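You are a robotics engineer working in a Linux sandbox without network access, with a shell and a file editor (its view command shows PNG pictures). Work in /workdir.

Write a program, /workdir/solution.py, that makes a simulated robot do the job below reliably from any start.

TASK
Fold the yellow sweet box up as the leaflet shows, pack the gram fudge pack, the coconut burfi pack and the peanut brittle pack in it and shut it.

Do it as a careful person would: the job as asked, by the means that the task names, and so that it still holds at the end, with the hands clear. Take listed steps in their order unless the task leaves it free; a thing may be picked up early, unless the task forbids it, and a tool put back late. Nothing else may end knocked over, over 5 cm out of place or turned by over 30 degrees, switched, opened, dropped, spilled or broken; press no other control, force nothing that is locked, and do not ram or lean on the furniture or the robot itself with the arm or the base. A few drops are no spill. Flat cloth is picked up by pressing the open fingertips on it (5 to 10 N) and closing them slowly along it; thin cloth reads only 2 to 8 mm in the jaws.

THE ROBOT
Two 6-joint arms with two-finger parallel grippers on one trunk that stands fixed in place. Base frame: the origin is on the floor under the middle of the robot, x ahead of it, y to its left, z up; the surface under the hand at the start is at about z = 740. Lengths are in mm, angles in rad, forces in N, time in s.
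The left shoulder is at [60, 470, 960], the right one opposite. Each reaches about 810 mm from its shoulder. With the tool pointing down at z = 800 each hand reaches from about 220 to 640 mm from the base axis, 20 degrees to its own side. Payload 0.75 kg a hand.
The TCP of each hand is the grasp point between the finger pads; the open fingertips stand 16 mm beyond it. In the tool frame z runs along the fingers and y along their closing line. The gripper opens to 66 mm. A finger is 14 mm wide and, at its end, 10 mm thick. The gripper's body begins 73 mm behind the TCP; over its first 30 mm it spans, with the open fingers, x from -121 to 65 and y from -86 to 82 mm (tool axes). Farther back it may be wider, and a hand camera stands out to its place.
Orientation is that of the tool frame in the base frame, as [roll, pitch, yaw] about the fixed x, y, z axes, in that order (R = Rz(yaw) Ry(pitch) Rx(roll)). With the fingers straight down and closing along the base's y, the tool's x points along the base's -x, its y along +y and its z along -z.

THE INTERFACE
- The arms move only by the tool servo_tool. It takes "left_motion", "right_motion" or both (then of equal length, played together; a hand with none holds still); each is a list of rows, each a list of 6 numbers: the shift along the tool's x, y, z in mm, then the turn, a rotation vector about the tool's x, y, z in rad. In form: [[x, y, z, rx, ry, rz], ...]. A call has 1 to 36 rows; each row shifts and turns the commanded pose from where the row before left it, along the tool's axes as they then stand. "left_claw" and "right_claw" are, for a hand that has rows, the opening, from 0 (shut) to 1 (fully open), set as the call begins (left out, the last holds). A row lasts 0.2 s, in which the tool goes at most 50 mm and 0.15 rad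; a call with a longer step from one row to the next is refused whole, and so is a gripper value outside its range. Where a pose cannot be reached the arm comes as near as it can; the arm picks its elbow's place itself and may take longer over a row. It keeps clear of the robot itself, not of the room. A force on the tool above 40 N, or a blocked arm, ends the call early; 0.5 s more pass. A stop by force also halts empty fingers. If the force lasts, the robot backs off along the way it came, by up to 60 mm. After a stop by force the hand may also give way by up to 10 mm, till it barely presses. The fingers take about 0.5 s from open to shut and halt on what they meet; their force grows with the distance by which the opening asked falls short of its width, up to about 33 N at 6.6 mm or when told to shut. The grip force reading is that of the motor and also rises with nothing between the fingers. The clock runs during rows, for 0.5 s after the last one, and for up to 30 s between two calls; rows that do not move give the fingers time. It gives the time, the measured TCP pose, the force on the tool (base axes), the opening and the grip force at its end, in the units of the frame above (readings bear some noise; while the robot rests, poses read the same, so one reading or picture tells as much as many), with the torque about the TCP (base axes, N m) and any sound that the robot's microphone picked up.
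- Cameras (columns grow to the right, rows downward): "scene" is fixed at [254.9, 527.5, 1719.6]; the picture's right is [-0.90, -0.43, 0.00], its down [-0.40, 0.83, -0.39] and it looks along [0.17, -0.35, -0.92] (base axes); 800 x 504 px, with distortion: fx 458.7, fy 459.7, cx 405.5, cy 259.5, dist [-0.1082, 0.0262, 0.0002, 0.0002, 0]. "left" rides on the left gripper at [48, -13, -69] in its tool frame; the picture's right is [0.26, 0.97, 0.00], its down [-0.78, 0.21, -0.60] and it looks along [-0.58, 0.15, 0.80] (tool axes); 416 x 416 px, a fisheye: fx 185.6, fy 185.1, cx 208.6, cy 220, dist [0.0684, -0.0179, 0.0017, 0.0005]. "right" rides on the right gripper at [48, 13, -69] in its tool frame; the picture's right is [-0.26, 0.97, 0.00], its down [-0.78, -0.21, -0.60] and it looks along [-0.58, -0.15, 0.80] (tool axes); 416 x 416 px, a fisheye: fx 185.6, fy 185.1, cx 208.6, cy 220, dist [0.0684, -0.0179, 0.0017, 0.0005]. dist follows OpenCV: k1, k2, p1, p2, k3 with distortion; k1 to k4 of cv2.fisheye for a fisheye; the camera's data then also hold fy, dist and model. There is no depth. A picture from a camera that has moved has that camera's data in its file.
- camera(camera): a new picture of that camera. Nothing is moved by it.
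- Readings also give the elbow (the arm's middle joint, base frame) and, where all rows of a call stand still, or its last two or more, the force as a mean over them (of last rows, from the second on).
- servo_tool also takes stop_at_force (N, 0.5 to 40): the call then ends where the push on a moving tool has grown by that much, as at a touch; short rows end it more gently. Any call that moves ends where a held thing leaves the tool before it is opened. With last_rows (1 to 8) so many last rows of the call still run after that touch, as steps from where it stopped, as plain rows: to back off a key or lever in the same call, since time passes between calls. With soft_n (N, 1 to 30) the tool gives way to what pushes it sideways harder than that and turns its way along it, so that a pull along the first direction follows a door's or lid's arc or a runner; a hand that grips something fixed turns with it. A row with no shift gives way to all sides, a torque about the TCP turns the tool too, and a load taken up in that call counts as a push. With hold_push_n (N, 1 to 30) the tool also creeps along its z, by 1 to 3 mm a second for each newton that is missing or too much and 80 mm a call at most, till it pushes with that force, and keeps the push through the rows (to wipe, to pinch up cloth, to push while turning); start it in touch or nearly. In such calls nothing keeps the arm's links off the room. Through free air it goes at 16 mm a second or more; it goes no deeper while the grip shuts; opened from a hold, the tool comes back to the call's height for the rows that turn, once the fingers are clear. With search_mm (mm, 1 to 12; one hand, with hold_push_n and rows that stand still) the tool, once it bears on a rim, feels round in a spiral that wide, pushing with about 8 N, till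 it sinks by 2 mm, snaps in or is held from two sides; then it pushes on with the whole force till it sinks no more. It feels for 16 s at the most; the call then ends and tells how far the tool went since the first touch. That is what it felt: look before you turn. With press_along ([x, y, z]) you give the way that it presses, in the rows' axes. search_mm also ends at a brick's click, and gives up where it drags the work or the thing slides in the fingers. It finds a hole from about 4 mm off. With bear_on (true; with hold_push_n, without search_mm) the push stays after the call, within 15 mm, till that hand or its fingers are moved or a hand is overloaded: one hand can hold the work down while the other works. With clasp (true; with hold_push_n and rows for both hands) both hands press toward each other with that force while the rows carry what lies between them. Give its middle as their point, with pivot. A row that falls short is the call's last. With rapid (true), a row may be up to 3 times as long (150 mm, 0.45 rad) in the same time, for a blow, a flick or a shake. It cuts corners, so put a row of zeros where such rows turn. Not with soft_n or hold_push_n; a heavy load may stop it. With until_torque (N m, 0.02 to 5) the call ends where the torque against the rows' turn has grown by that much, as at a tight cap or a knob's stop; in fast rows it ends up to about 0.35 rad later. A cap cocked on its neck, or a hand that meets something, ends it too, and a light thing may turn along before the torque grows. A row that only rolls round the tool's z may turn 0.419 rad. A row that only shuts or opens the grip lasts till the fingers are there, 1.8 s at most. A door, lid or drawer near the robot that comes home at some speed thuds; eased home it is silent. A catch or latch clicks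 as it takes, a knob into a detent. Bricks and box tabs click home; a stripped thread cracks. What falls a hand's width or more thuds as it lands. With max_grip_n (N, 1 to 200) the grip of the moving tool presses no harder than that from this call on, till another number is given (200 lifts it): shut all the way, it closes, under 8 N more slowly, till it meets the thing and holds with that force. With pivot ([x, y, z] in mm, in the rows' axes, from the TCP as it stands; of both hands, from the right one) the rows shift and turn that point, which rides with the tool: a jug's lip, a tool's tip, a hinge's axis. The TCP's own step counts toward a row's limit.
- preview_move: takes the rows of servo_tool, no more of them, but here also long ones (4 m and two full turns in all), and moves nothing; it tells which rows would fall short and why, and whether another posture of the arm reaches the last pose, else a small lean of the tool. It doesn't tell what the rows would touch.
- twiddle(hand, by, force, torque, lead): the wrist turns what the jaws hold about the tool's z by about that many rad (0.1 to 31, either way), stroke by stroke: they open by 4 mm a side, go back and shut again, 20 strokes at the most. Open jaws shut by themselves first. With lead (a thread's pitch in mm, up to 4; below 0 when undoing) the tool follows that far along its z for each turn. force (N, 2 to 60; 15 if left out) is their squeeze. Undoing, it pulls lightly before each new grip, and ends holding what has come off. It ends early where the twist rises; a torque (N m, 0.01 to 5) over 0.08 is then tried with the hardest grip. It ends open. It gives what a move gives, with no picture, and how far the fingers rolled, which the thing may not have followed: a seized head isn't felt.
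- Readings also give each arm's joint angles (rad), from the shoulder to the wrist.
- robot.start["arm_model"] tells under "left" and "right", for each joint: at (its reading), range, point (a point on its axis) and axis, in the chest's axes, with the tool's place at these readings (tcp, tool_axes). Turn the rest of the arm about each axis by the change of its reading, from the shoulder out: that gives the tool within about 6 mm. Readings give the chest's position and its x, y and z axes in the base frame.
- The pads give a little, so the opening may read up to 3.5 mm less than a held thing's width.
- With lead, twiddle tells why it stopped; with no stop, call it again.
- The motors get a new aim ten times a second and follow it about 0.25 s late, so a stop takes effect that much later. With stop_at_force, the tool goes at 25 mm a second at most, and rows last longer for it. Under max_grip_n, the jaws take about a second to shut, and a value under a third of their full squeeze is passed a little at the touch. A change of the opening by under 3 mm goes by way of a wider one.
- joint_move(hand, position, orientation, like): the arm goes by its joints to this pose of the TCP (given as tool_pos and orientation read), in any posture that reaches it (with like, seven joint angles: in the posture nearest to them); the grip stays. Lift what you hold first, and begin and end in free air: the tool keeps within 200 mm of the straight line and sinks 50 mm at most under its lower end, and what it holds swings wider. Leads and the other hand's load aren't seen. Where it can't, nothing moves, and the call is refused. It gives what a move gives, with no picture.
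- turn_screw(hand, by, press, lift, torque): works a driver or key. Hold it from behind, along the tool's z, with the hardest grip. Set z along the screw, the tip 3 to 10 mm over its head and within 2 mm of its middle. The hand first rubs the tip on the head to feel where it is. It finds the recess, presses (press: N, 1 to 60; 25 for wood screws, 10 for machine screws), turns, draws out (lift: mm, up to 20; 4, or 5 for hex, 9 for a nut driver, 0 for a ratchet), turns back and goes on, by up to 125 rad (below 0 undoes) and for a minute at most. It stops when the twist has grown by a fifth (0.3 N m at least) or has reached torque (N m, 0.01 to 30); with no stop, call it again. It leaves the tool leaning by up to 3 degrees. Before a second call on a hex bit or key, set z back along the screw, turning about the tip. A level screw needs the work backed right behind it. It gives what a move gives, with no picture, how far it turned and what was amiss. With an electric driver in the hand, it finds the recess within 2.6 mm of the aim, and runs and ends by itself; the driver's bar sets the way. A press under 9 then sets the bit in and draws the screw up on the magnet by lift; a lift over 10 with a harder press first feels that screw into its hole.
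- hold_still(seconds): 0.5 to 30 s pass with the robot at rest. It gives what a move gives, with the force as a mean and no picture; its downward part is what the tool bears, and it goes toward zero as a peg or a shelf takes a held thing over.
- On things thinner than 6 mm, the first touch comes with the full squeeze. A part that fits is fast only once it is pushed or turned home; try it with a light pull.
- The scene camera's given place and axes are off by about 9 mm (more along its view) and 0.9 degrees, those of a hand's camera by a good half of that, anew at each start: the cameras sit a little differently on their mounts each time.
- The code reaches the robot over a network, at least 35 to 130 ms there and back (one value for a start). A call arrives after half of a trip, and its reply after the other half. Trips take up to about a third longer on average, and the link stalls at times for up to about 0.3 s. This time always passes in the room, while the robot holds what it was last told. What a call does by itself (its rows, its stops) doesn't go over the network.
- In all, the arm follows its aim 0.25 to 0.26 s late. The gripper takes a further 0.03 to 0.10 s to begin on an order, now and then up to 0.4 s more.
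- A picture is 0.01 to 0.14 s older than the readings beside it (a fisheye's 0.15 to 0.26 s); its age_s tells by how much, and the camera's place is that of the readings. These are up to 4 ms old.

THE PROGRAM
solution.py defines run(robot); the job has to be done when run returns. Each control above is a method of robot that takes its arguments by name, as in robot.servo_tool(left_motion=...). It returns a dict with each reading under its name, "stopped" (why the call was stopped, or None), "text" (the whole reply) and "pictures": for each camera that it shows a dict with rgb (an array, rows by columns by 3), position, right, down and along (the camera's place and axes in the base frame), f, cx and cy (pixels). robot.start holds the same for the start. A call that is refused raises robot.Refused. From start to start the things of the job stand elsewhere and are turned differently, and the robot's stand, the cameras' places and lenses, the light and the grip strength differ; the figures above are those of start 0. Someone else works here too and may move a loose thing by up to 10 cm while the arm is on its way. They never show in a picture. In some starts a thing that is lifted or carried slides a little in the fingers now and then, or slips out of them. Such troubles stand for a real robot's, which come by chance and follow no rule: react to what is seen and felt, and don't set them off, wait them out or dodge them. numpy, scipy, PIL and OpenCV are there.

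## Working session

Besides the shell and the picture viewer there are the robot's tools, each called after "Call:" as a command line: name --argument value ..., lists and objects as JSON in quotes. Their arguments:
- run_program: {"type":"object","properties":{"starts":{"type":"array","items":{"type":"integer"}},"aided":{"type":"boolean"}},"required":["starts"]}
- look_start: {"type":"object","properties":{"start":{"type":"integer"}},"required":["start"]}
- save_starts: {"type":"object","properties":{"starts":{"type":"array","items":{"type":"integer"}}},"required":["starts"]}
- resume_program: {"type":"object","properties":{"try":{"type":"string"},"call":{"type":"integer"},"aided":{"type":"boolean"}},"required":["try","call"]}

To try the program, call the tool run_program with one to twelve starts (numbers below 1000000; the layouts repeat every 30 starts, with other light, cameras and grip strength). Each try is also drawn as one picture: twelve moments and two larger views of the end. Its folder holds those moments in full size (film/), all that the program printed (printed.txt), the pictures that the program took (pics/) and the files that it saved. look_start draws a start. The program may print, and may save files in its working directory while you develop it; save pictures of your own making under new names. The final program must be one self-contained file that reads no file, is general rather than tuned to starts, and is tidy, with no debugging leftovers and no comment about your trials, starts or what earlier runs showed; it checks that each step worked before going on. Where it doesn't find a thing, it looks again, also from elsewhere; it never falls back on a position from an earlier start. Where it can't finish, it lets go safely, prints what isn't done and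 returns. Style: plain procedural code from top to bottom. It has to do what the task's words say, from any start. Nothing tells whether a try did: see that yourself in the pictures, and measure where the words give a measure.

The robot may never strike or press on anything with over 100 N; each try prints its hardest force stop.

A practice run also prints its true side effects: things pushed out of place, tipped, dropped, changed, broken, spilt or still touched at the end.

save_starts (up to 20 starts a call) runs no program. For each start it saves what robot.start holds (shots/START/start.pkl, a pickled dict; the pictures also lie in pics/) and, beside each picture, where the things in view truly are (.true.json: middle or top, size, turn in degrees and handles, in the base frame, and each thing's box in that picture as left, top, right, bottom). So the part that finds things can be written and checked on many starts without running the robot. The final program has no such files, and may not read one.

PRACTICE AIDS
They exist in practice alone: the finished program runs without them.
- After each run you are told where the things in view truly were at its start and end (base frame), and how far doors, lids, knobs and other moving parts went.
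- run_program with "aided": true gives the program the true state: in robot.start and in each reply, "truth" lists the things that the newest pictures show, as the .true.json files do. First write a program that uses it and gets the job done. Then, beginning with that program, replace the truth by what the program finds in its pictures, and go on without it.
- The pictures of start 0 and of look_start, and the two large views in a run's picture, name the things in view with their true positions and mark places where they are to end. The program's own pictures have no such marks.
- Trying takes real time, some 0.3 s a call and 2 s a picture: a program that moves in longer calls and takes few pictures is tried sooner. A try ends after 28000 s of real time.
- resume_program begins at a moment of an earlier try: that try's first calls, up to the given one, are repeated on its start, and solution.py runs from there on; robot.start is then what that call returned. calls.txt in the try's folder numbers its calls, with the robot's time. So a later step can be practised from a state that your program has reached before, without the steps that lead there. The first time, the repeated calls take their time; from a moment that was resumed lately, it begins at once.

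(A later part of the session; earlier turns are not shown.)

```bash
cd /workdir && cat src/e_track.py dev/h.py; cat sl tr b
```

```text
# ---------------------------------------------------------------- following the box in pictures

def describe_panels():
    """A map of the flat blank's panels, each panel's outline, and points along all cut edges and creases."""
    chart, outlines, edges = np.full((700, 700), -1, np.int16), [], []
    for i, name in enumerate(NAMES):
        corners = PANELS[name][3]
        cv2.fillPoly(chart, [np.round(corners[:, ::-1] + 350).astype(np.int32)], i)
        outlines.append(np.vstack([np.linspace(a, b, int(np.linalg.norm(b - a) / 20) + 1, endpoint=False)
                                   for a, b in zip(corners, np.roll(corners, -1, 0))]))
    for i, name in enumerate(NAMES):
        corners = PANELS[name][3]
        for point, tangent, out in zip(*edge_samples(np.vstack([corners, corners[:1]]), 5.0)):
            beyond = chart[tuple(np.round(point + 2 * out + 350).astype(int)[:2])]
            if beyond < 0 or PANELS[NAMES[beyond]][0] != name:
                edges.append([*point[:2], CARD / 2, 1, *tangent, 0, i, beyond >= 0 and NAMES[beyond] == PANELS[name][0]])
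    slots = [[x, s * y, CARD / 2, 1, 0, 1, 0, 0, 0, 0] for x in (-90.5, 90.5) for s in (-1, 1) for y in range(21, 43, 4)]
    edges = np.array(edges + slots)
    owners = np.concatenate([[i] * len(outline) for i, outline in enumerate(outlines)])
    rim = np.column_stack([np.vstack(outlines), np.tile([CARD / 2, 1], (len(owners), 1))])
    return chart, (rim, owners), edges[:, :4], edges[:, 4:8], edges[:, 8].astype(int), edges[:, 9] > 0


CHART, RIM, EDGE_POINT, EDGE_TANGENT, EDGE_PANEL, EDGE_IS_CREASE = describe_panels()


def state_poses(state):
    """The panels' poses for a state: the box's x, y and yaw, then the angle of each crease."""
    return panel_poses(flat_pose(*state[:3]), state[3:])


def placed(poses, points, owners):
    return np.einsum("nij,nj->ni", poses[owners, :3], points)


def in_sight(eye, poses, points):
    """Which points no panel hides from the eye."""
    axes, origins = poses[1:, :3, :3], poses[1:, None, :3, 3]
    ends, start = (points - origins) @ axes, (eye - origins) @ axes
    share = (CARD / 2 - start[..., 2]) / (ends[..., 2] - start[..., 2] + 1e-9)
    hit = np.clip(start[..., :2] + share[..., None] * (ends - start)[..., :2] + 350.5, 0, 699).astype(int)
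    on_panel = CHART[hit[..., 0], hit[..., 1]] == np.arange(1, len(poses))[:, None]
    return ~np.any(on_panel & (share > 0) & (share < 0.992), axis=0)


def edge_strength(yellow, shade):
    """How much seven samples, a pixel apart across a line, look like the card's border, cut edge or crease."""
    border = np.abs(yellow[2] - yellow[4]) / 0.45 * (np.abs(yellow[0] - yellow[6]) > 0.4)
    line = np.maximum((np.minimum(shade[1], shade[5]) - shade[3]) / 0.1, (np.minimum(yellow[1], yellow[5]) - yellow[3]) / 0.25)
    step = np.abs(shade[2] - shade[4]) / 0.20
    return np.maximum(border, np.maximum(line, step) * (np.minimum(yellow[0], yellow[6]) > 0.45))


def add_evidence(picture):
    """Adds to a picture where there is card, and how well each pixel fits an edge in each of eight directions."""
    votes = card_votes(picture["smooth"])
    hidden = cv2.dilate(cv2.erode((votes == 0).astype(np.uint8), np.ones((4, 4))), np.ones((10, 10))) > 0
    picture.update(camera=camera_of(picture), votes=votes * ~hidden, hidden=hidden,
                   shade=np.log(picture["smooth"][..., 1] + 15), edges=[])
    grid = np.moveaxis(np.indices(votes.shape, np.float32)[::-1], 0, -1)
    for a in np.arange(8) * 22.5:
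        normal = np.float32([cosd(a), sind(a)])
        kernel = cv2.warpAffine(np.outer([0, 1, 1, 1, 1, 1, 0], np.eye(7)[3]), cv2.getRotationMatrix2D((3, 3), -a, 1), (7, 7))
        scans = [[cv2.remap(smooth, grid + k * normal, None, cv2.INTER_LINEAR) for k in range(-3, 4)]
                 for smooth in (cv2.filter2D(picture[key], -1, kernel / kernel.sum()) for key in ("yellow", "shade"))]
        strength = cv2.GaussianBlur(cv2.dilate(np.minimum(edge_strength(*scans), 1), np.ones((2, 2))), (0, 0), 0.8)
        picture["edges"].append((strength - 0.35) * ~hidden)
    picture["edges"] = np.array(picture["edges"])
    return picture


def edges_in(picture, state, poses):
    """The edge points that the picture should show: their numbers, pixels and normals."""
    points, camera = placed(poses, EDGE_POINT, EDGE_PANEL), picture["camera"]
    pixels = project(picture, camera, points)
    inside = np.all((pixels > 4) & (pixels < np.array(picture["votes"].shape[::-1]) - 5), axis=1)
    sharp = ~EDGE_IS_CREASE | (np.abs(state[EDGE_PANEL + 2]) > 15)
    chosen = np.flatnonzero(inside & sharp)
    chosen = chosen[in_sight(camera[:3, 3], poses, points[chosen])]
    along = project(picture, camera, points[chosen] + placed(poses, EDGE_TANGENT[chosen], EDGE_PANEL[chosen])) - pixels[chosen]
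    return chosen, pixels[chosen], along[:, ::-1] * (1, -1) / (np.linalg.norm(along, axis=1, keepdims=True) + 1e-9)


def silhouette(picture, poses):
    mask = np.zeros(picture["votes"].shape, np.uint8)
    corners = np.round(16 * project(picture, picture["camera"], placed(poses, *RIM))).astype(np.int32)
    for i in range(len(NAMES)):
        cv2.fillPoly(mask, [corners[RIM[1] == i]], 1, shift=4)
    return mask


def likeness(pictures, state, with_edges=True):
    """How well a state explains the pictures."""
    poses, score = state_poses(state), 0.0
    for picture in pictures:
        mask = silhouette(picture, poses)
        score += cv2.mean(picture["votes"], mask)[0] * cv2.countNonZero(mask) / 15
        if with_edges:
            _, pixels, normals = edges_in(picture, state, poses)
            way = np.round(np.arctan2(normals[:, 1], normals[:, 0]) * 8 / np.pi).astype(int) % 8
            x, y = np.round(pixels).astype(int).T
            once = np.unique((x // 3 * 1000 + y // 3) * 4 + way // 2, return_index=True)[1]
            score += picture["edges"][way[once], y[once], x[once]].sum()
    return score


def sharpen(pictures, state, expected, spread, reach):
    """Fits the state to the edges that lie within reach (pixels) of where it puts them."""
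    poses, places, views = state_poses(state), np.arange(-reach, reach + 0.01, 0.5), []
    for picture in pictures:
        chosen, pixels, normals = edges_in(picture, state, poses)
        across = (np.arange(-3, 4)[:, None, None] + places)[..., None] * normals[:, None]
        scans = [np.mean([sample(picture[key], pixels[:, None] + across + k * normals[:, None, ::-1] * (1, -1))
                          for k in (-1.5, 0, 1.5)], 0) for key in ("yellow", "shade")]
        shift, height, good = peaks(edge_strength(*scans) * (1 - 0.3 * (places / reach) ** 2), places)
        pixels = pixels + normals * shift[:, None]
        good &= (height > 0.5) & (sample(picture["hidden"].astype(np.float32), pixels) == 0)
        views.append((picture, chosen[good], pixels[good], normals[good]))

    def misses(x):
        poses = state_poses(x)
        return np.concatenate([edge_misses(p, p["camera"], placed(poses, EDGE_POINT[c], EDGE_PANEL[c]), *found)
                               for p, c, *found in views] + [(x - state) / 20, 2 * (x - expected) / spread])

    return least_squares(misses, state, loss="cauchy", f_scale=0.4 * reach, max_nfev=6).x


def track(pictures, box, folds, worked):
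    """Finds the box's place and the angles of its creases, starting from what is expected.

    Worked holds the angles expected of the creases that have just been worked on."""
    before = np.r_[box[:2, 3], yaw_of(box), [folds[name] for name in CREASES]]
    expected = np.r_[before[:3], [worked.get(name, folds[name]) for name in CREASES]]
    spread = np.r_[[300, 300, 100], [0.5 if name in world["locked"] else 3 if "top" in name else 40 if name in worked else 8
                                     for name in CREASES]]
    units = dict(zip(CREASES, np.eye(len(before))[3:]))
    ways = [(units[name], name in worked) for name in CREASES if name not in world["locked"] and "top" not in name]
    ways += [(units[a] - units[b], True) for a, b in (("back", "lid"), ("left outer", "left inner"), ("right outer", "right inner"))
             if a in worked]

    def score(state):
        sunk = max(0, TABLE - 3 - placed(state_poses(state), *RIM)[:, 2].min())
        return likeness(pictures, state) - 4 * np.log1p(((state - expected) / spread) ** 2).sum() - 5 * sunk

    def scan(state, way, span, step):
        return max((state + way * d for d in sorted(np.arange(-span, span + 0.1, step), key=abs)), key=score)

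    starts = [climb(lambda s: likeness(pictures, s, False), s, (16, 5)) for s in (expected, before)[:1 + bool(worked)]]
    results = []
    for state in [expected] + [climb(score, s, (3, 1)) for s in starts]:
        for way, wide in sorted(ways, key=lambda w: not w[1]):
            state = scan(state, way, 60 if wide else 24, 3)
        results.append(sharpen(pictures, state, expected, spread, 3))
    state = max(results, key=score)
    for way, _ in ways:
        state = scan(state, way, 12, 2)
    for reach in (3, 2):
        state = sharpen(pictures, state, expected, spread, reach)
    return state


def agreement(pictures, state):
    """The share of the box, as modelled and as seen, on which model and pictures agree."""
    both = either = 1
    for picture in pictures:
        mask = silhouette(picture, state_poses(state)) > 0
        near = cv2.dilate(np.uint8(mask), np.ones((41, 41))) > 0
        both += np.sum(mask & (picture["votes"] > 0))
        either += np.sum(mask & (picture["votes"] != 0) | near & (picture["votes"] > 0))
    return both / either if both > 3000 else 0.0


def search_box(pictures, state):
    """Looks for the box all round the place where it should have been."""
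    shifts = np.stack(np.meshgrid(*[np.arange(-120, 121, 40)] * 2, np.arange(-180, 180, 20)), -1).reshape(-1, 3)
    states = sorted((np.r_[state[:3] + shift, state[3:]] for shift in shifts), key=lambda s: -likeness(pictures, s, False))
    states = [climb(lambda s: likeness(pictures, s, False), s, (16, 5)) for s in states[:6]]
    return flat_pose(*max(states, key=lambda s: likeness(pictures, s))[:3])


def facing():
    """1 while the box's lid is away from the robot, -1 when the box is turned round."""
    return 1.0 if world["box"][0, 1] > 0 else -1.0


def named(part):
    """A panel's full name; without a side, that on the side of the left hand."""
    return part if part in PANELS else ("left " if facing() > 0 else "right ") + part


def angle(part):
    return world["fold"][named(part)]


def viewpoint(x, y, z, inward, lidward):
    """The left hand over a point of the box, given as if the box's left side faced it, and tilted by two angles."""
    yaw = np.clip(wrap(yaw_of(world["box"]) + 90 * (1 - facing())), -118, -62)
    frame = flat_pose(*np.clip(world["box"][:2, 3], (300, 150), (490, 440)), yaw)
    along = (np.tan(np.radians(inward)), facing() * np.tan(np.radians(lidward)), -1)
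    q = joints_for("left", frame @ tool_at((x, facing() * y, z), tool_axes(along, (0, -1, 0))))
    q[5] += 2 * np.pi * (q[5] < -2)
    return forward("left", np.clip(q, JOINT_LOW + 0.12, JOINT_HIGH - 0.12))


def stand_by():
    swing("left", viewpoint(-85, -75, 200, 0, 15), grip=OPENING)


def look_round(higher):
    """Pictures of the box from above and from its side."""
    flat = angle("back") < 30
    stand_by()
    pictures = []
    for p in (viewpoint(-70, 40 if flat else -75, 205 + higher, 8, 17), viewpoint(-205, 110 if flat else 20, 180 + higher, 33, 0)):
        swing("left", p, grip=OPENING)
        pictures.append(add_evidence(look("left")))
    stand_by()
    return pictures


def observe(**expected):
    """Looks at the box and notes its place and angles. Names the creases just worked on and their expected angles."""
    worked = {named(name.replace("_", " ")): a for name, a in expected.items()}
    world["locked"] -= set(worked)
    before = dict(world["fold"])
    world["fold"].update(worked)
    for higher in (0, 40, 70):
        pictures, box = look_round(higher), world["box"]
        state = track(pictures, box, before, worked)
        if agreement(pictures, state) < 0.8:
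            other = track(pictures, search_box(pictures, state), before, worked)
            state = max(state, other, key=lambda s: agreement(pictures, s))
        if agreement(pictures, state) > 0.6:
            world.update(box=flat_pose(*state[:3]), fold=dict(zip(CREASES, state[3:])))
            if agreement(pictures, state) > 0.75 and np.linalg.norm((world["box"] - box)[:2, 3]) < 60:
                return pictures
    raise Trouble("the box is no longer recognised")


# ---------------------------------------------------------------- finding the packs

PACKS = ("gram fudge", "coconut burfi", "peanut brittle")
PACK = np.array([95.0, 42.0, 18.0])
PACK_HEIGHT = TABLE + 12
CORNERS = np.array([(x, y, z) for z in (0.5, -0.5) for x, y in ((-0.5, -0.5), (0.5, -0.5), (0.5, 0.5), (-0.5, 0.5))])


def pack_colour(picture, name):
    """How much each pixel has the pack's colour (orange, pink or green), judged against the wood of the table."""
    def chroma(rgb):
        return np.log((rgb[..., ::2] + 10) / (rgb[..., 1:2] + 10))

    table = top_view(picture, picture["smooth"], np.arange(280, 620, 8.0), np.arange(-220, 560, 8.0))
    wood = table[(table[..., 0] > 80) & (yellowness(table) < 0.3) & (table[..., 0] > 1.25 * table[..., 2])]
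    if len(wood) < 50:
        return np.zeros_like(picture["bright"])
    red, blue = np.moveaxis(chroma(picture["smooth"]) - np.median(chroma(wood), 0), -1, 0)
    colour = {"gram fudge": np.minimum((red - 0.04) / 0.12, (-blue - 0.05) / 0.2) * (picture["yellow"] < 0.45),
              "coconut burfi": np.minimum((red + blue - 0.15) / 0.25, (blue - 0.1) / 0.1),
              "peanut brittle": np.minimum((-red - 0.27) / 0.15, (0.2 - blue) / 0.1)}[name]
    return cv2.morphologyEx(np.clip(colour, 0, 1) * (picture["bright"] > 45), cv2.MORPH_CLOSE, np.ones((3, 3)))


def find_pack(pictures, name, near=None):
    """Searches the table, or the part of it near a pose, for a pack. Returns its pose, or None."""
    colours = [pack_colour(picture, name) for picture in pictures]
    xs, ys = np.arange(180, 740, 3.0), np.arange(-330, 620, 3.0)
    if near is not None:
        xs, ys = near[:2, 3:] + np.arange(-150, 150, 3.0)
    view = sum(top_view(p, np.dstack([colour, np.float32((p["bright"] > 75) & (p["yellow"] < 0.45))]), xs, ys, PACK_HEIGHT + 5)
               for p, colour in zip(pictures, colours))
    *place, score = match_shape(view[..., 0] / np.maximum(view[..., 1], 1.3), xs, ys, (CORNERS * PACK)[:4, :2], range(0, 180, 10))
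    cameras = [camera_of(picture) for picture in pictures]

    def covered(state):
        total = 0.0
        for picture, camera, colour in zip(pictures, cameras, colours):
            hull = cv2.convexHull(np.float32(project(picture, camera, apply(flat_pose(*state, PACK_HEIGHT), CORNERS * PACK))))
            mask = cv2.fillConvexPoly(np.zeros(colour.shape, np.uint8), np.int32(16 * hull), 255, cv2.LINE_AA, 4)
            total += np.vdot(mask, colour)
        return total

    return flat_pose(*climb(covered, np.array(place), (4, 2, 1)), PACK_HEIGHT) if score > 0.2 else None


def find_packs(names):
    """Looks over the table, from one place after another, until these packs are found."""
    pictures = [look("scene")]
    for hand, positions in (("right", [(380, -150, 1000), (450, -260, 1000)]), ("left", [(340, 170, 1040), (330, 400, 1080)])):
        for position in positions:
            swing(hand, downward(hand, position, 18 * (hand == "right")), grip=OPENING)
            pictures.append(look(hand))
        if hand == "right":
            park(hand)
        found = {name: find_pack(pictures, name) for name in names}
        if all(pack is not None for pack in found.values()):
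            return found
    raise Trouble("a pack was not found")


# ---------------------------------------------------------------- practice harness
import pickle, time, os, re, traceback
np.set_printoptions(precision=1, suppress=True, linewidth=220)
TR = {}; DEV = {'obs': 0}
def log(*a, **k):
    with open('log.txt', 'a') as f: print(*a, file=f, **k)
def short(n): return n.replace('yellow sweet box', 'box').replace('box ', '')
SKIP = ('f', 'where', 'trace', 'play', 'run', '<module>', '<lambda>', 'repeat', 'move', 'fold_box', 'job', 'dev_observe', 'dev_find', 'dev_survey', 'dev_wrap', '<dictcomp>', '<listcomp>')
def where():
    return '>'.join(f.name for f in traceback.extract_stack() if f.filename.endswith('solution.py') and f.name not in SKIP)
def force(h): return np.array(world['reply'][h + '_ft_force'])
def trace(n, k, rep):
    world['reply'] = rep
    with open('trace.txt', 'a') as f:
        for h in HANDS:
            if h + '_motion' not in k: continue
            B = world['box']
            print(n, h[0], where(), len(k[h + '_motion']), 'tip', apply(inverse(B) @ true_pose(h), (0, 0, 16)), 'miss', (true_pose(h) - aimed_pose(h))[:3, 3] @ B[:3, :3], 'F', force(h) @ B[:3, :3], 'g', gap(h), angles(n - 1, True) if 'box' in TR else '', file=f)
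class Counting:
    def __init__(s, r): s.r = r; s.n = 0; s.start = r.start; s.Refused = r.Refused; s.note(r.start)
    def note(s, rep):
        for t in rep.get('truth', []) or []: TR[short(t['name'])] = dict(t, n=s.n)
    def __getattr__(s, name):
        def f(**k):
            rep = getattr(s.r, name)(**k); s.n += 1; s.note(rep)
            if name == 'servo_tool' and 'box' in world: trace(s.n, k, rep)
            if rep.get('stopped'): log('  STOP', s.n, re.sub(r'stopped in |the commanded.*|\(the readings.*','',rep['stopped'])[:110], where())
            odd = [k for k in rep if not re.match(r'(time|left_|right_|chest|left joints|right joints|stopped|truth|text|pictures|taken|stops so far)', k)]
            if odd: log('  KEY', s.n, [(k, str(rep[k])[:60]) for k in odd], where())
            return rep
        return f
def abbr(k): return ''.join(w[0] for w in k.split()) if k != 'lid' else k
def tbox():
    b = TR['box']; return flat_pose(b['centre'][0], b['centre'][1], b['yaw'])
def ebox(): return world['bias'] @ tbox()
def tname(n):
    side, _, rest = n.partition(' ')
    if n in ('front', 'back'): return n + ' wall'
    if n == 'tuck': return 'tuck flap'
    if n == 'lid': return n
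    return side + ' ' + {'outer': 'outer wall', 'top': 'wall top', 'inner': 'inner wall', 'wing': 'lid wing'}.get(rest, rest)
def angles(n, fresh_only=False):
    s = ' '.join('%s=%.0f%s' % (abbr(k), TR[tname(k)]['now'], '' if TR[tname(k)]['n'] > n else '?') for k in CREASES if tname(k) in TR and abs(TR[tname(k)]['now']) > 2.5 and (TR[tname(k)]['n'] > n or not fresh_only))
    b = TR['box']; return s + (' | box %s yaw %s tilt %s' % ([int(v) for v in b['centre']], int(b['yaw']), b['tilt']) if b['n'] > n else '')
def save(name):
    w = {k: v for k, v in world.items() if k not in ('robot',)}
    w['reply'] = {k: v for k, v in w['reply'].items() if k != 'pictures'}
    pickle.dump((w, TR, world['robot'].n, DEV), open('ck_%s.pkl' % name, 'wb'))
def load(robot, run, name):
    w, tr, n, dev = pickle.load(open('/workdir/runs/%s/ck_%s.pkl' % (run, name), 'rb'))
    world.update(w); TR.update(tr); DEV.update(dev); world['robot'] = Counting(robot); world['robot'].n = n
    if 'left_tool_pos' in robot.start:
        log('resume diff', np.array(robot.start['left_tool_pos']) - w['reply']['left_tool_pos'], np.array(robot.start['right_tool_pos']) - w['reply']['right_tool_pos'])
def bare(p): return {k: v for k, v in p.items() if k not in ('smooth', 'bright', 'yellow', 'votes', 'hidden', 'shade', 'edges', 'camera')}
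def calib(): return {k: world[k] for k in ('offset', 'mount', 'shoulder')}
real_observe, real_find, real_survey, real_track, real_run, real_calibrate = observe, find_pack, survey, track, run, calibrate
def track(pictures, box, folds, worked):
    t = time.process_time(); s = real_track(pictures, box, folds, worked)
    DEV['tracks'].append('%.2f' % agreement(pictures, s)); DEV['cpu'] = time.process_time() - t
    DEV['last'] = dict(pics=[bare(p) for p in pictures], start=box, before=dict(folds), worked=dict(worked), locked=set(world['locked']), state=s, cal=calib())
    return s
def dev_observe(**expected):
    n0 = world['robot'].n; DEV['tracks'] = []; DEV['obs'] += 1; box0 = world['box']
    try:
        return real_observe(**expected)
    finally:
        B = world['box']; F = world['fold']; txt = ''; o = dict(DEV.pop('last', {}), where=where())
        fresh = {n: TR.get(tname(n), {}).get('n', -1) > n0 for n in CREASES}; true = {n: TR.get(tname(n), {}).get('now', 0.0) for n in CREASES}
        if 'box' in TR and 'bias' in world:
            T = ebox(); o.update(box=T, fold=true, fresh=fresh, tilt=TR['box']['tilt'])
            txt = 'ERR %.0f %.0f %.0f' % (*(B - T)[:2, 3], wrap(yaw_of(B) - yaw_of(T))) + ''.join(' %s=%.0f/%.0f' % (abbr(k), F[k], true[k]) for k in CREASES if fresh[k] and abs(F[k] - true[k]) > 5.5) + (' TILT %s' % TR['box']['tilt'] if TR['box']['tilt'] > 1 else '')
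        pickle.dump(o, open('obs_%02d.pkl' % DEV['obs'], 'wb'))
        log('%02d' % DEV['obs'], 'c%d' % world['robot'].n, 't%d' % world['reply']['time'], where().split('>')[-1], '(%.0f %.0f %.0f)' % (*B[:2, 3], yaw_of(B)),
            ' '.join('%s=%.0f' % (abbr(k), F[k]) for k in CREASES if k not in world['locked'] and abs(F[k]) > 3), 'A', ','.join(DEV['tracks']), txt)
        save('%02d' % DEV['obs'])
def dev_find(pictures, name, near=None):
    p = real_find(pictures, name, near); t = TR.get(name + ' pack'); txt = ''
    if t and p is not None and 'bias' in world:
        T = world['bias'] @ flat_pose(*t['centre'][:2], t['yaw'], t['centre'][2])
        txt = 'ERR %.0f %.0f %.0f z %.0f tilt %s%s' % (*(p - T)[:2, 3], wrap(2 * (yaw_of(p) - yaw_of(T))) / 2, t['centre'][2], t['tilt'], '' if t['n'] > world['robot'].n - 6 else ' (old)')
    DEV['packs'] = DEV.get('packs', 0) + 1
    pickle.dump(dict(pics=[bare(q) for q in pictures], name=name, near=near, found=p, cal=calib(), truth=t, bias=world.get('bias'), box=world.get('box'), fold=world.get('fold')), open('pk_%02d.pkl' % DEV['packs'], 'wb'))
    log('  pack%02d' % DEV['packs'], 'c%d' % world['robot'].n, where().split('>')[-1], name.split()[0], None if p is None else '(%.0f %.0f %.0f)' % (*p[:2, 3], yaw_of(p)), txt)
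    return p
def calibrate(pictures, fingers):
    pickle.dump(dict(pics=[bare(p) for p in pictures], fingers=[(bare(p), e) for p, e in fingers], world={k: world[k] for k in ('place', 'given', 'mount', 'offset', 'shoulder')}), open('cal.pkl', 'wb'))
    t = time.process_time(); r = real_calibrate(pictures, fingers)
    log('cal', {k: r.count(k) for k in set(r)}, 'cpu %.0f' % (time.process_time() - t), 'L', np.degrees(world['offset']['left']), 'R', np.degrees(world['offset']['right']))
    return r
def dev_survey():
    real_survey()
    if 'box' in TR:
        world['bias'] = flat_pose(*world['place']) @ inverse(tbox())
        log('place', world['place'], 'leaflet', world['leaflet'], 'basket', world['basket'], 'true', TR['box']['centre'], TR['box']['yaw'])
observe, find_pack, survey = dev_observe, dev_find, dev_survey
def run(robot):
    try:
        real_run(Counting(robot))
    except Exception:
        log(traceback.format_exc()); raise
    log('END c%d t%d' % (world['robot'].n, world['reply']['time']), angles(-1) if 'box' in TR else '')
def job(*steps):
    try:
        for s in steps: s()
    except Trouble as t:
        log('TROUBLE', t); print('TROUBLE', t)
    except Exception:
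        log(traceback.format_exc()); raise
    log('END c%d t%d' % (world['robot'].n, world['reply']['time']), angles(-1) if 'box' in TR else '')
#!/bin/bash
# sl RUNDIR : sequence of ops with counts, stops
grep -E "^[0-9]|STOP|END|TROUBLE|Error" /workdir/runs/$1/log.txt | awk '{ if ($1=="STOP") printf "[STOP%s] ", $2; else if ($1=="END") print $0; else printf "%s ", $4 }' | sed -E 's/slide_toward/sl/g; s/overfold_/of_/g; s/_wall//g; s/hold_box/h/g; s/fold_in/fi/g; s/lift_flap/LF/g; s/raise_flap/RF/g; s/crease_top/CT/g; s/roll_side/ROLL/g; s/seat_side/seat/g; s/nudge_/n_/g; s/carry_box/carry/g' | cut -c1-${2:-700}
#!/bin/bash
# tr RUNDIR FROM TO [WIDTH]
awk -v a=$2 -v b=$3 '$1>=a && $1<=b' /workdir/runs/$1/trace.txt | grep -v 'observe' | sed -E 's/  */ /g; s/\[ /[/g; s/ \]/]/g; s/ [a-z_>]*>([a-z_]*) / \1 /; s/\.0,/,/g; s/\.0\]/]/g' | cut -c1-${4:-170}
#!/bin/bash
cd /workdir; cat src/[a-y]_*.py dev/h.py "$@" > solution.py; python3 -c "import ast;ast.parse(open('/workdir/solution.py').read())"
```

```bash
cd /workdir && ls runs | tail -12; for s in 0 3 8 10 16 18 21 25; do echo "== $s"; ./sl 061_start$s 900; done; grep -v "KEY" runs/061_start10/log.txt | cut -c1-230 | tail -32
```

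```text
060_start0
060_start10
060_start21
060_start3
061_start0
061_start10
061_start16
061_start18
061_start21
061_start25
061_start3
061_start8
== 0
(346 sl h lift_wing of_back sl sl h lift_front of_front fi fi LF RF n_front CT [STOP390] ROLL seat fi carry h fi fi LF RF CT ROLL seat fi carry pack_box pack_box pack_box bend_tuck shut_lid END c864 t1702 f=85 b=91 lid=91 t=88 lo=90 lt=95 li=84 lfe=90 lbe=90 lw=92 ro=90 rt=94 ri=86 rfe=90 rbe=90 rw=89 | box [428, 353, 741] yaw -68 tilt 0
== 3
(326 sl sl sl sl sl h lift_wing of_back sl sl h lift_front of_front fi fi LF [STOP432] RF RF n_front CT [STOP507] [STOP513] ROLL CT [STOP562] ROLL CT [STOP610] [STOP613] ROLL seat fi carry h fi fi LF RF CT ROLL CT [STOP848] [STOP851] ROLL h CT ROLL seat fi carry pack_box pack_box pack_box bend_tuck shut_lid END c1195 t2226 f=85 b=91 lid=91 t=88 lo=90 lt=95 li=84 lfe=90 lbe=90 lw=91 ro=90 rt=94 ri=86 rfe=90 rbe=90 rw=91 | box [427, 351, 741] yaw -70 tilt 0
== 8
(369 sl h lift_wing of_back sl h lift_front of_front sl h fi fi LF [STOP341] RF RF n_front CT [STOP416] [STOP420] ROLL seat fi carry h fi fi LF RF CT [STOP613] [STOP615] [STOP617] ROLL seat fi carry pack_box pack_box pack_box bend_tuck shut_lid END c893 t1767 f=85 b=91 lid=91 t=88 lo=90 lt=95 li=84 lfe=90 lbe=90 lw=93 ro=90 rt=94 ri=86 rfe=90 rbe=90 rw=90 | box [425, 356, 741] yaw -67 tilt 0
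== 10
(265 sl h lift_wing of_back [STOP176] sl [STOP215] sl [STOP252] sl [STOP291] sl [STOP326] sl [STOP364] sl sl h lift_front [STOP450] of_front sl h of_front sl h fi fi LF LF LF LF LF END c711 t1214 f=72 b=86 lo=-8 lt=3 lfe=89 lbe=94 lw=-8 rfe=-4 rbe=-38 | box [453, 370, 745] yaw -112 tilt 2
== 16
(415 sl sl h lift_wing of_back sl h lift_front lift_front lift_front lift_front of_front sl h fi fi LF RF n_front CT [STOP499] ROLL CT [STOP546] ROLL seat fi carry h fi fi LF RF CT ROLL CT [STOP794] ROLL seat fi carry pack_box pack_box pack_box pack_box bend_tuck shut_lid END c1087 t2077 f=85 b=90 lid=92 t=87 lo=90 lt=94 li=85 lfe=90 lbe=90 lw=92 ro=90 rt=93 ri=86 rfe=90 rbe=90 rw=96 | box [428, 357, 741] yaw -66 tilt 0
== 18
(461 sl sl h lift_wing of_back sl sl h lift_front of_front fi fi LF RF n_front CT [STOP424] ROLL seat fi carry h fi fi LF RF CT [STOP620] ROLL seat fi carry [STOP710] pack_box pack_box pack_box pack_box bend_tuck shut_lid END c926 t1838 f=85 b=91 lid=91 t=88 lo=90 lt=95 li=85 lfe=90 lbe=90 lw=91 ro=90 rt=87 ri=93 rfe=90 rbe=90 rw=90 | box [431, 357, 741] yaw -66 tilt 0
== 21
(284 sl sl h lift_wing of_back sl sl h lift_front of_front fi fi LF RF n_front CT [STOP405] ROLL LF LF LF LF LF END c541 t1011 f=88 b=90 lo=90 lt=83 li=96 lfe=90 lbe=90 lw=-4 rfe=-20 rbe=-40 | box [469, 309, 741] yaw -95 tilt 0
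== 25
(363 sl sl h lift_wing of_back sl h lift_front of_front fi fi LF RF n_front CT ROLL seat fi carry h fi fi LF RF CT ROLL h CT [STOP635] ROLL seat fi carry pack_box pack_box pack_box bend_tuck shut_lid END c884 t1775 f=87 b=89 lid=84 t=94 lo=90 lt=95 li=84 lfe=90 lbe=90 lw=91 ro=90 rt=94 ri=86 rfe=90 rbe=90 rw=91 | box [427, 352, 741] yaw -65 tilt 0
04 c131 t212 lift_wing (307 354 -86) lw=38 A 0.99 ERR 0 1 0
05 c159 t278 overfold_back_wall (304 354 -85) b=89 lbe=-38 lw=-3 rbe=-39 A 0.98 ERR 1 1 -0
  STOP 176 row 3 (left hand): the force on the tool passed its limit at 40 N  raise_walls>move_box>slide_toward>slide
06 c198 t335 slide_toward (314 355 -86) b=101 lbe=-38 lw=-7 rbe=-39 A 0.98,0.97 ERR 1 1 -0
  STOP 215 row 3 (left hand): the force on the tool passed its limit at 40 N  raise_walls>move_box>slide_toward>slide
07 c237 t389 slide_toward (320 360 -86) b=101 lbe=-38 lw=-8 rbe=-40 A 0.99,0.98 ERR 1 1 0
  STOP 252 row 4 (left hand): the force on the tool passed its limit at 40 N  raise_walls>move_box>slide_toward>slide
08 c274 t441 slide_toward (324 363 -85) b=102 lbe=-37 lw=-8 rbe=-39 A 0.99,0.98 ERR 1 1 0
  STOP 291 row 7 (left hand): the force on the tool passed its limit at 40 N  raise_walls>move_box>slide_toward>slide
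09 c313 t495 slide_toward (356 361 -91) b=101 lbe=-37 lw=-7 rbe=-39 A 0.98,0.98 ERR 0 1 0
  STOP 326 row 3 (left hand): the force on the tool passed its limit at 40 N  raise_walls>move_box>slide_toward>slide
10 c348 t544 slide_toward (354 364 -89) b=101 lbe=-38 lw=-8 rbe=-39 A 0.97,0.98 ERR 0 1 -0
  STOP 364 row 6 (left hand): the force on the tool passed its limit at 40 N  raise_walls>move_box>slide_toward>slide
11 c386 t598 slide_toward (374 356 -96) b=96 lbe=-38 lw=-8 rbe=-39 A 0.84,0.98 ERR 0 0 0
12 c415 t639 slide_toward (451 368 -110) b=89 lbe=-39 lw=-8 rbe=-39 A 0.98 ERR -0 1 -0
13 c428 t657 hold_box (450 362 -110) b=90 lbe=-38 lw=-8 rbe=-39 A 0.98 ERR 1 1 -0
14 c447 t692 lift_front_wall (452 360 -111) f=22 b=90 lbe=-39 lw=-8 rbe=-38 A 0.98 ERR 1 -0 -0
  STOP 450 row 21 (left hand): the force on the tool passed its limit at 40 N  raise_walls>overfold_front_wall
15 c462 t732 overfold_front_wall (469 353 -114) f=82 b=90 lbe=-37 lw=-8 rbe=-38 A 0.97 ERR 1 -1 0
16 c495 t777 slide_toward (460 370 -112) f=82 b=89 lbe=-39 lw=-8 rbe=-38 A 0.98 ERR 0 0 0
17 c510 t798 hold_box (458 365 -112) f=81 b=89 lbe=-38 lw=-8 rbe=-38 A 0.98 ERR 1 0 -0
18 c524 t835 overfold_front_wall (484 354 -118) f=85 b=88 lfe=-5 lbe=-38 lw=-9 rfe=-6 rbe=-39 A 0.97 ERR 0 -1 -0
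19 c557 t881 slide_toward (456 365 -112) f=84 b=88 lfe=-4 lbe=-38 lw=-8 rfe=-6 rbe=-39 A 0.97 ERR 0 -0 1
20 c572 t902 hold_box (453 362 -112) f=84 b=88 lbe=-38 lw=-8 rfe=-4 rbe=-38 A 0.98 ERR 1 0 -0
21 c586 t950 fold_in (450 362 -112) f=85 b=84 lbe=94 lw=-8 rfe=-3 rbe=-39 A 0.98 ERR 0 -1 0
22 c600 t999 fold_in (453 361 -112) f=73 b=86 lfe=90 lbe=94 lw=-8 rfe=-5 rbe=-38 A 0.98 ERR 1 -1 -0
23 c620 t1037 lift_flap (454 360 -112) f=73 b=86 lfe=92 lbe=95 lw=-10 rfe=-5 rbe=-39 A 0.96 ERR 1 -0 0 TILT 2
24 c640 t1077 lift_flap (454 360 -112) f=73 b=87 lfe=92 lbe=93 lw=-10 rfe=-5 rbe=-38 A 0.97 ERR 1 -0 0 TILT 2
25 c661 t1116 lift_flap (454 361 -112) f=73 b=87 lfe=92 lbe=94 lw=-9 rfe=-5 rbe=-37 A 0.97 ERR 1 -1 0 TILT 2
26 c682 t1156 lift_flap (454 361 -112) f=72 b=86 lfe=92 lbe=95 lw=-10 rfe=-5 rbe=-37 A 0.96 ERR 1 -1 0 TILT 2
27 c703 t1196 lift_flap (454 361 -112) f=73 b=87 lfe=92 lbe=93 lw=-10 rfe=-5 rbe=-38 A 0.97 ERR 0 -1 0 TILT 2
END c711 t1214 f=72 b=86 lo=-8 lt=3 lfe=89 lbe=94 lw=-8 rfe=-4 rbe=-38 | box [453, 370, 745] yaw -112 tilt 2
```

```bash
cd /workdir && head -8 runs/061_start10/log.txt | cut -c1-200; ./tr 061_start10 160 200 200; echo; ./tr 061_start10 446 456 200; echo; ./tr 061_start10 510 520 200; ./tr 061_start10 586 616 200; ls runs/061_start10 runs/061_start10/film | head -80 | tr '\n' ' '
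```

```text
cal {'right': 6, 'scene': 1, 'left': 9} cpu 4 L [ 0.6  0.3 -0.5  0.5 -0.2 -3.1] R [ 0.   0.2  0.2 -2.3  1.9  2.4]
place [264.6 288.5 -77.9] leaflet 636.0 basket 740.4 true [264.0, 292.0, 741.0] -77.0
  pack01 c58 find_packs gram (501 92 173) ERR 2 2 -0 z 753 tilt 0
  pack02 c58 find_packs coconut (487 17 168) ERR 1 1 -1 z 753 tilt 0
  pack03 c58 find_packs peanut (476 -58 171) ERR 2 -0 -1 z 753 tilt 0
01 c66 t113  (265 289 -78)  A 0.99 ERR 0 0 -0
02 c96 t155 slide_toward (306 361 -85)  A 0.99 ERR 1 1 1
03 c110 t172 hold_box (304 356 -85)  A 0.98 ERR 1 -0 -0
160 r press 6 tip [211. 7.3 13.8] miss [-1.3 2.8 8.1] F [5.8 -1.7 -0.8] g 65.7 lw=-3 rbe=-39 | box [303, 359, 741] yaw -84 tilt 0
161 r let_up 3 tip [228. -1. 38.9] miss [-0.5 0.1 -6.3] F [-14.2 9.5 -4.7] g 65.7 lw=-3 rbe=-39 | box [303, 359, 741] yaw -84 tilt 0
162 r swing 4 tip [240. 27.9 64.1] miss [-1.2 0.8 3.5] F [-14.6 9.4 -4.6] g 0.0 lw=-3 rbe=-39 | box [303, 359, 741] yaw -84 tilt 0
163 r set_down 3 tip [214.4 45.6 21.5] miss [-0.8 2.6 9.5] F [13.1 -8.6 2.] g 0.0 lw=-3 rbe=-39 | box [303, 359, 741] yaw -84 tilt 0
164 r settle 1 tip [213.8 42.8 12.5] miss [-1.4 -0.1 0.6] F [12.8 -7.7 5.] g 0.0 lw=-3 rbe=-39 | box [303, 359, 741] yaw -84 tilt 0
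165 r settle 1 tip [214.1 43. 12.2] miss [-1.1 0. 0.4] F [-11.3 7.5 -4.2] g 0.0 lw=-3 rbe=-39 | box [303, 359, 741] yaw -84 tilt 0
166 r set_down 2 tip [214.4 42.7 6.6] miss [-0.8 -0.2 0.7] F [9.8 -5.7 4.3] g 0.0 lw=-3 rbe=-39 | box [303, 359, 741] yaw -84 tilt 0
167 r press 4 tip [215.3 41.5 5.3] miss [-0. -1.3 -0.5] F [-2.4 1.6 10.3] g 0.0 lw=-4 rbe=-39 | box [302, 358, 741] yaw -85 tilt 0
168 l swing 8 tip [-195.2 8.9 63.9] miss [4.6 -0.9 -2.7] F [2.4 -6.9 2.7] g 0.1 lbe=-39 lw=-4 rbe=-39 | box [302, 358, 741] yaw -85 tilt 0
169 l set_down 3 tip [-196.7 11.4 6.6] miss [3.1 1.5 -1.] F [-1.4 2.4 4.5] g 0.1 lbe=-39 lw=-4 rbe=-39 | box [302, 357, 741] yaw -85 tilt 0
170 l settle 1 tip [-198.5 11.1 7.5] miss [1.5 1.1 -0.1] F [-1.9 7.6 -5.7] g 0.1 lbe=-39 lw=-4 rbe=-39 | box [302, 357, 741] yaw -85 tilt 0
171 l settle 1 tip [-199.8 10. 7.7] miss [0.2 -0.1 0.1] F [-1.5 6.9 -9.1] g 0.1 lbe=-39 lw=-4 rbe=-39 | box [302, 357, 741] yaw -85 tilt 0
172 l set_down 2 tip [-199.6 7.5 2.6] miss [0.4 -2.4 1.] F [2.3 -2.8 18.9] g 0.1 lbe=-39 lw=-4 rbe=-39 | box [302, 357, 741] yaw -85 tilt 0
173 l press 4 tip [-199.8 7.7 2.2] miss [0.2 -2.3 0.6] F [0.6 0.2 29.7] g 0.1 lbe=-39 lw=-4 rbe=-39 | box [302, 357, 741] yaw -85 tilt 0
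174 l press 2 tip [-199.8 7.7 2.2] miss [0.2 -2.3 0.6] F [-1.3 -13.2 21.8] g 0.1 lbe=-39 lw=-4 rbe=-39 | box [302, 357, 741] yaw -85 tilt 0
175 r press 2 tip [216.3 42.5 5.1] miss [0.9 -0.3 -0.7] F [-3.1 -3.5 9.7] g 0.0 lbe=-39 lw=-4 rbe=-39 | box [303, 357, 741] yaw -85 tilt 0
176 l slide 20 tip [-198.9 20.8 3.1] miss [-19.2 -229.5 0.8] F [-0.6 5.3 0.2] g 0.4 lbe=-39 lw=-4 rbe=-39 | box [312, 358, 741] yaw -86 tilt 0
176 r slide 20 tip [217.7 47.7 5.8] miss [9.1 -48.9 1.1] F [5.9 -3.5 0.9] g 0.0 lbe=-39 lw=-4 rbe=-39 | box [312, 358, 741] yaw -86 tilt 0
177 l slide 11 tip [-163.9 324.1 3.9] miss [-7.1 -47.5 1.3] F [0.2 -16.3 3.] g 0.1 b=87 lbe=-39 lw=-7 rbe=-39 | box [316, 358, 741] yaw -88 tilt 0
177 r slide 11 tip [200.4 122.8 33.5] miss [-1. -21.7 27.] F [16.8 -13. 7.9] g 0.0 b=87 lbe=-39 lw=-7 rbe=-39 | box [316, 358, 741] yaw -88 tilt 0
178 l slide 4 tip [-175.7 254.3 0.2] miss [3.9 4.1 -2.] F [0.1 16.7 -1.1] g 0.6 b=87 lbe=-39 lw=-7 rbe=-39 | box [316, 358, 741] yaw -88 tilt 0
178 r slide 4 tip [212.6 104.2 6.9] miss [4.8 6.2 1.1] F [-15.6 14.2 5.9] g 0.0 b=87 lbe=-39 lw=-7 rbe=-39 | box [316, 358, 741] yaw -88 tilt 0
179 l press 4 tip [-200.2 14.6 1.3] miss [-0.2 4.6 -0.9] F [-3.1 5.7 -6.4] g 0.0 b=87 lbe=-39 lw=-7 rbe=-39 | box [316, 358, 741] yaw -88 tilt 0
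180 l let_up 6 tip [-198.6 11.4 133.4] miss [1.4 1.5 -3.9] F [1. -1. -6.] g 0.0 b=87 lbe=-39 lw=-7 rbe=-39 | box [316, 358, 741] yaw -88 tilt 0
181 r press 4 tip [212.1 42.6 12.9] miss [-2.8 1.8 6.9] F [3.4 0.8 1.3] g 0.0 b=87 lbe=-39 lw=-7 rbe=-39 | box [316, 358, 741] yaw -88 tilt 0
182 r let_up 2 tip [231.9 39.3 19.1] miss [2.9 0.7 -15.9] F [-19.4 3.6 -7.7] g 0.0 b=87 lbe=-39 lw=-7 rbe=-39 | box [316, 358, 741] yaw -88 tilt 0
199 r swing 3 tip [244.2 27. 44.9] miss [2.3 -0.1 -15.3] F [-12.4 8.2 -7.] g 0.0 lw=-7 rbe=-39 | box [311, 358, 741] yaw -85 tilt 0
200 r set_down 3 tip [216.1 43.5 5.9] miss [0.8 0.6 -6.] F [15. -7.5 6.2] g 0.0 lw=-7 rbe=-39 | box [312, 360, 741] yaw -85 tilt 0

448 l swing 7 tip [57.2 -154.6 78.6] miss [-2.7 -1.9 -2.5] F [-0. 2. 5.7] g 0.0 f=23 b=89 rbe=-39 | box [450, 366, 741] yaw -110 tilt 0
449 l overfold_front_wall 3 tip [57.2 -154.4 9.2] miss [-2.6 -1.7 -1.9] F [-0.3 3.9 4.8] g 0.0 f=23 b=89 rbe=-39 | box [450, 366, 741] yaw -110 tilt 0
450 l overfold_front_wall 21 tip [56.2 -26.8 25.9] miss [-3.6 -1. 11.5] F [-1.2 -0.9 2.5] g 0.5 f=141 b=88 lfe=-10 rfe=-9 rbe=-39 | box [466, 359, 741] yaw -114 tilt 0
451 r recover 6 tip [218.5 2.9 4.9] miss [5.6 3.3 -1.] F [4.5 0.2 23.9] g 65.8 f=141 b=88 lfe=-7 rfe=-7 rbe=-39 | box [466, 359, 741] yaw -114 tilt 0
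452 l press 3 tip [57. -29.1 24.7] miss [0.7 -2.2 -1.1] F [-0.4 1. 9.3] g 0.3 f=140 b=88 lfe=-7 rfe=-7 rbe=-39 | box [466, 359, 741] yaw -114 tilt 0
454 l overfold_front_wall 13 tip [61.4 -103.9 127.5] miss [1.3 -2.4 -1.7] F [-0.6 -0.8 -7.4] g 0.0 f=81 b=88 rbe=-39 | box [466, 359, 741] yaw -114 tilt 0

511 l swing 6 tip [59.2 -96.5 124.6] miss [-0.8 0.4 -0.6] F [-0.9 1.9 5.4] g 0.2 f=81 b=88 rbe=-39 | box [456, 371, 741] yaw -111 tilt 0
512 l overfold_front_wall 3 tip [60.6 -98.2 54.6] miss [0.6 -1.3 -0.6] F [-0.3 2.6 4.9] g 0.2 f=81 b=88 rbe=-39 | box [456, 371, 741] yaw -111 tilt 0
513 l overfold_front_wall 21 tip [60.5 -25.9 24.4] miss [0.5 -0. 10.] F [-1.6 -22.2 29.8] g 0.2 f=149 b=88 lfe=-15 rfe=-15 rbe=-39 | box [457, 370, 741] yaw -112 tilt 0
514 l press 3 tip [60. -27.4 25.2] miss [-0. -1.5 10.8] F [-1.3 5.9 4.6] g 0.5 f=145 b=88 lfe=-17 rfe=-17 rbe=-39 | box [468, 366, 741] yaw -114 tilt 0
516 l overfold_front_wall 13 tip [60.8 -104.3 141.2] miss [0.7 -3. 12.] F [0. -0.6 -7.3] g 0.0 f=84 b=87 rfe=-5 rbe=-39 | box [482, 361, 741] yaw -117 tilt 0
587 l swing 32 tip [-206.7 -40.6 151.9] miss [2.2 0.3 13.4] F [13.8 -10.8 0.2] g 0.0 lfe=-5 lw=-8 rfe=-4 rbe=-39 | box [448, 369, 742] yaw -111 tilt 1
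588 l fold_in 4 tip [-210.9 -83.3 78.1] miss [2.4 3.8 13.7] F [-2.3 2.6 3.6] g 0.0 lfe=-5 lbe=94 rfe=-4 rbe=-39 | box [448, 369, 742] yaw -111 tilt 1
589 l fold_in 9 tip [-137. -84.6 26.9] miss [0. 3.6 12.6] F [-10.4 7.9 -6.5] g 0.0 f=83 lfe=-5 lbe=94 rfe=-4 rbe=-39 | box [448, 369, 742] yaw -111 tilt 1
590 l fold_in 21 tip [-58.2 -33. 38.3] miss [0.3 3. 15.] F [-7.9 8.2 -5.1] g 0.0 f=75 b=85 lo=-3 lfe=150 lbe=94 rfe=-4 rbe=-39 | box [451, 368, 743] yaw -112 tilt 1
592 l fold_in 9 tip [-188.5 -24.5 114.6] miss [3.1 0.7 13.4] F [11.9 -10.1 0.2] g 0.0 lfe=89 lbe=94 lw=-8 rfe=-4 rbe=-39 | box [451, 368, 742] yaw -112 tilt 0
601 l swing 8 tip [-253.7 -9. 79.9] miss [4.8 0.8 14.6] F [8.7 -10.5 0.] g 0.1 lfe=89 lbe=94 lw=-8 rfe=-4 rbe=-39 | box [451, 368, 742] yaw -111 tilt 1
602 l set_down 3 tip [-256.8 -5.9 22.2] miss [1.8 3.8 15.9] F [-2.5 3.1 4.5] g 0.1 lfe=89 lbe=94 rfe=-4 rbe=-39 | box [451, 368, 742] yaw -111 tilt 1
603 l settle 1 tip [-258.7 -10.4 5.7] miss [0. -0.4 -0.6] F [4.6 -7.1 2.3] g 0.1 lfe=89 lbe=94 rfe=-4 rbe=-39 | box [451, 368, 742] yaw -111 tilt 1
604 l settle 1 tip [-259. -10.4 5.2] miss [-0.3 -0.3 -1.1] F [3.7 -4.2 3.4] g 0.1 lfe=89 lbe=94 rfe=-4 rbe=-39 | box [451, 368, 742] yaw -111 tilt 1
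605 l set_down 2 tip [-259.3 -9.8 0.3] miss [-0.5 0.2 0.] F [3. -4.1 5.] g 0.1 lfe=89 lbe=94 rfe=-4 rbe=-39 | box [451, 368, 742] yaw -111 tilt 1
606 l press 2 tip [-259.3 -9.8 0.3] miss [-0.5 0.2 0.] F [-5.2 5.1 9.6] g 0.1 lfe=89 lbe=94 rfe=-4 rbe=-39 | box [451, 368, 742] yaw -111 tilt 1
607 l press 3 tip [-253.7 -8. 0.2] miss [4.8 1.9 -0.1] F [-17.3 -0.4 7.9] g 0.1 lfe=89 lbe=94 rfe=-4 rbe=-39 | box [451, 368, 742] yaw -111 tilt 1
608 l lift_edge 5 tip [-235.9 -2.4 0.4] miss [14.3 7.4 1.1] F [-14.4 8. -1.7] g 0.1 lo=-20 lt=-13 li=-12 lfe=89 lbe=94 ro=4 rt=5 ri=5 rfe=-4 rbe=-39 | box [450, 364, 775] yaw -112 tilt 13
609 l lift_edge 28 tip [-195.1 0. 58.] miss [22.1 9.9 -3.5] F [-9.1 10. -4.5] g 0.1 lo=-50 lt=-12 li=-12 lbe=94 ro=9 rt=12 ri=12 rfe=-4 rbe=-39 | box [443, 347, 825] yaw -112 tilt 33
611 l crease_up 5 tip [-265.4 -10.8 60.1] miss [2.2 -0.8 -3.1] F [9.2 -10.7 1.] g 0.1 lo=-7 lt=3 lfe=89 lbe=94 rfe=-4 rbe=-39 | box [451, 367, 745] yaw -112 tilt 2
612 l crease_up 4 tip [-268.4 -10.2 147.6] miss [-0.8 -0. -5.6] F [0.1 0.3 -5.9] g 0.1 lo=-7 lt=3 lw=-8 rfe=-4 rbe=-39 | box [451, 367, 745] yaw -112 tilt 2
runs/061_start10: cal.pkl calls.txt ck_01.pkl ck_02.pkl ck_03.pkl ck_04.pkl ck_05.pkl ck_06.pkl ck_07.pkl ck_08.pkl ck_09.pkl ck_10.pkl ck_11.pkl ck_12.pkl ck_13.pkl ck_14.pkl ck_15.pkl ck_16.pkl ck_17.pkl ck_18.pkl ck_19.pkl ck_20.pkl ck_21.pkl ck_22.pkl ck_23.pkl ck_24.pkl ck_25.pkl ck_26.pkl ck_27.pkl film film.png log.txt obs_01.pkl obs_02.pkl obs_03.pkl obs_04.pkl obs_05.pkl obs_06.pkl obs_07.pkl obs_08.pkl obs_09.pkl obs_10.pkl obs_11.pkl obs_12.pkl obs_13.pkl obs_14.pkl obs_15.pkl obs_16.pkl obs_17.pkl obs_18.pkl obs_19.pkl obs_20.pkl obs_21.pkl obs_22.pkl obs_23.pkl obs_24.pkl obs_25.pkl obs_26.pkl obs_27.pkl pics pk_01.pkl pk_02.pkl pk_03.pkl printed.txt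 solution.py trace.txt  runs/061_start10/film: 00_0s.png 01_31s.png 02_81s.png 03_116s.png 04_192s.png 05_275s.png 06_424s.png 07_582s.png 08_720s.png 09_844s.png 10_1045s.png 
```

```bash
cd /workdir && grep KEY runs/061_start10/log.txt | cut -c1-220 | tail -12; sed -n 510,518p runs/061_start10/calls.txt | cut -c1-260; cat runs/061_start*/log.txt | grep KEY | sed -E 's/KEY [0-9]+ //' | sed -E "s/[0-9.]+/N/g" | cut -c1-140 | sort | uniq -c | sort -rn | head -20
```

```text
  KEY 177 [('right hand out of reach, approached as far as the arm can', 'row 7 (row 7: joint 2 at its end (1 is at the shoulder); sho')] raise_walls>move_box>slide_toward>slide
  KEY 216 [('right hand out of reach, approached as far as the arm can', 'row 7 (row 7: joint 2 at its end (1 is at the shoulder); sho')] raise_walls>move_box>slide_toward>slide
  KEY 253 [('right hand out of reach, approached as far as the arm can', 'row 6 (row 6: joint 2 at its end (1 is at the shoulder); sho')] raise_walls>move_box>slide_toward>slide
  KEY 292 [('left hand out of reach, approached as far as the arm can', 'row 7 (row 7: joint 2 at its end (1 is at the shoulder); sho'), ('right hand out of reach, approached as far as the arm can', 'row 7 (row 7: joint 
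  KEY 327 [('left hand out of reach, approached as far as the arm can', 'row 6 (row 6: joint 2 at its end (1 is at the shoulder); sho')] raise_walls>move_box>slide_toward>slide
510 798.1 s servo_tool
511 801.6 s servo_tool
512 802.8 s servo_tool
513 807.6 s servo_tool
514 809.4 s servo_tool
515 819.9 s hold_still
516 823.1 s servo_tool
517 824.9 s servo_tool
518 825.9 s servo_tool
      7   [('heard', 'click, click')] fold_side>roll_side>press
      6   [('heard', 'click, click')] fold_side>roll_side
      3   [('right hand out of reach, approached as far as the arm can', 'row N (row N: joint N at its end (N is at the shoulder); sho')] raise_wall
      1   [('left hand out of reach, approached as far as the arm can', 'row N (row N: joint N at its end (N is at the shoulder); sho')] raise_walls
      1   [('left hand out of reach, approached as far as the arm can', 'row N (row N: joint N at its end (N is at the shoulder); sho'), ('right han
```

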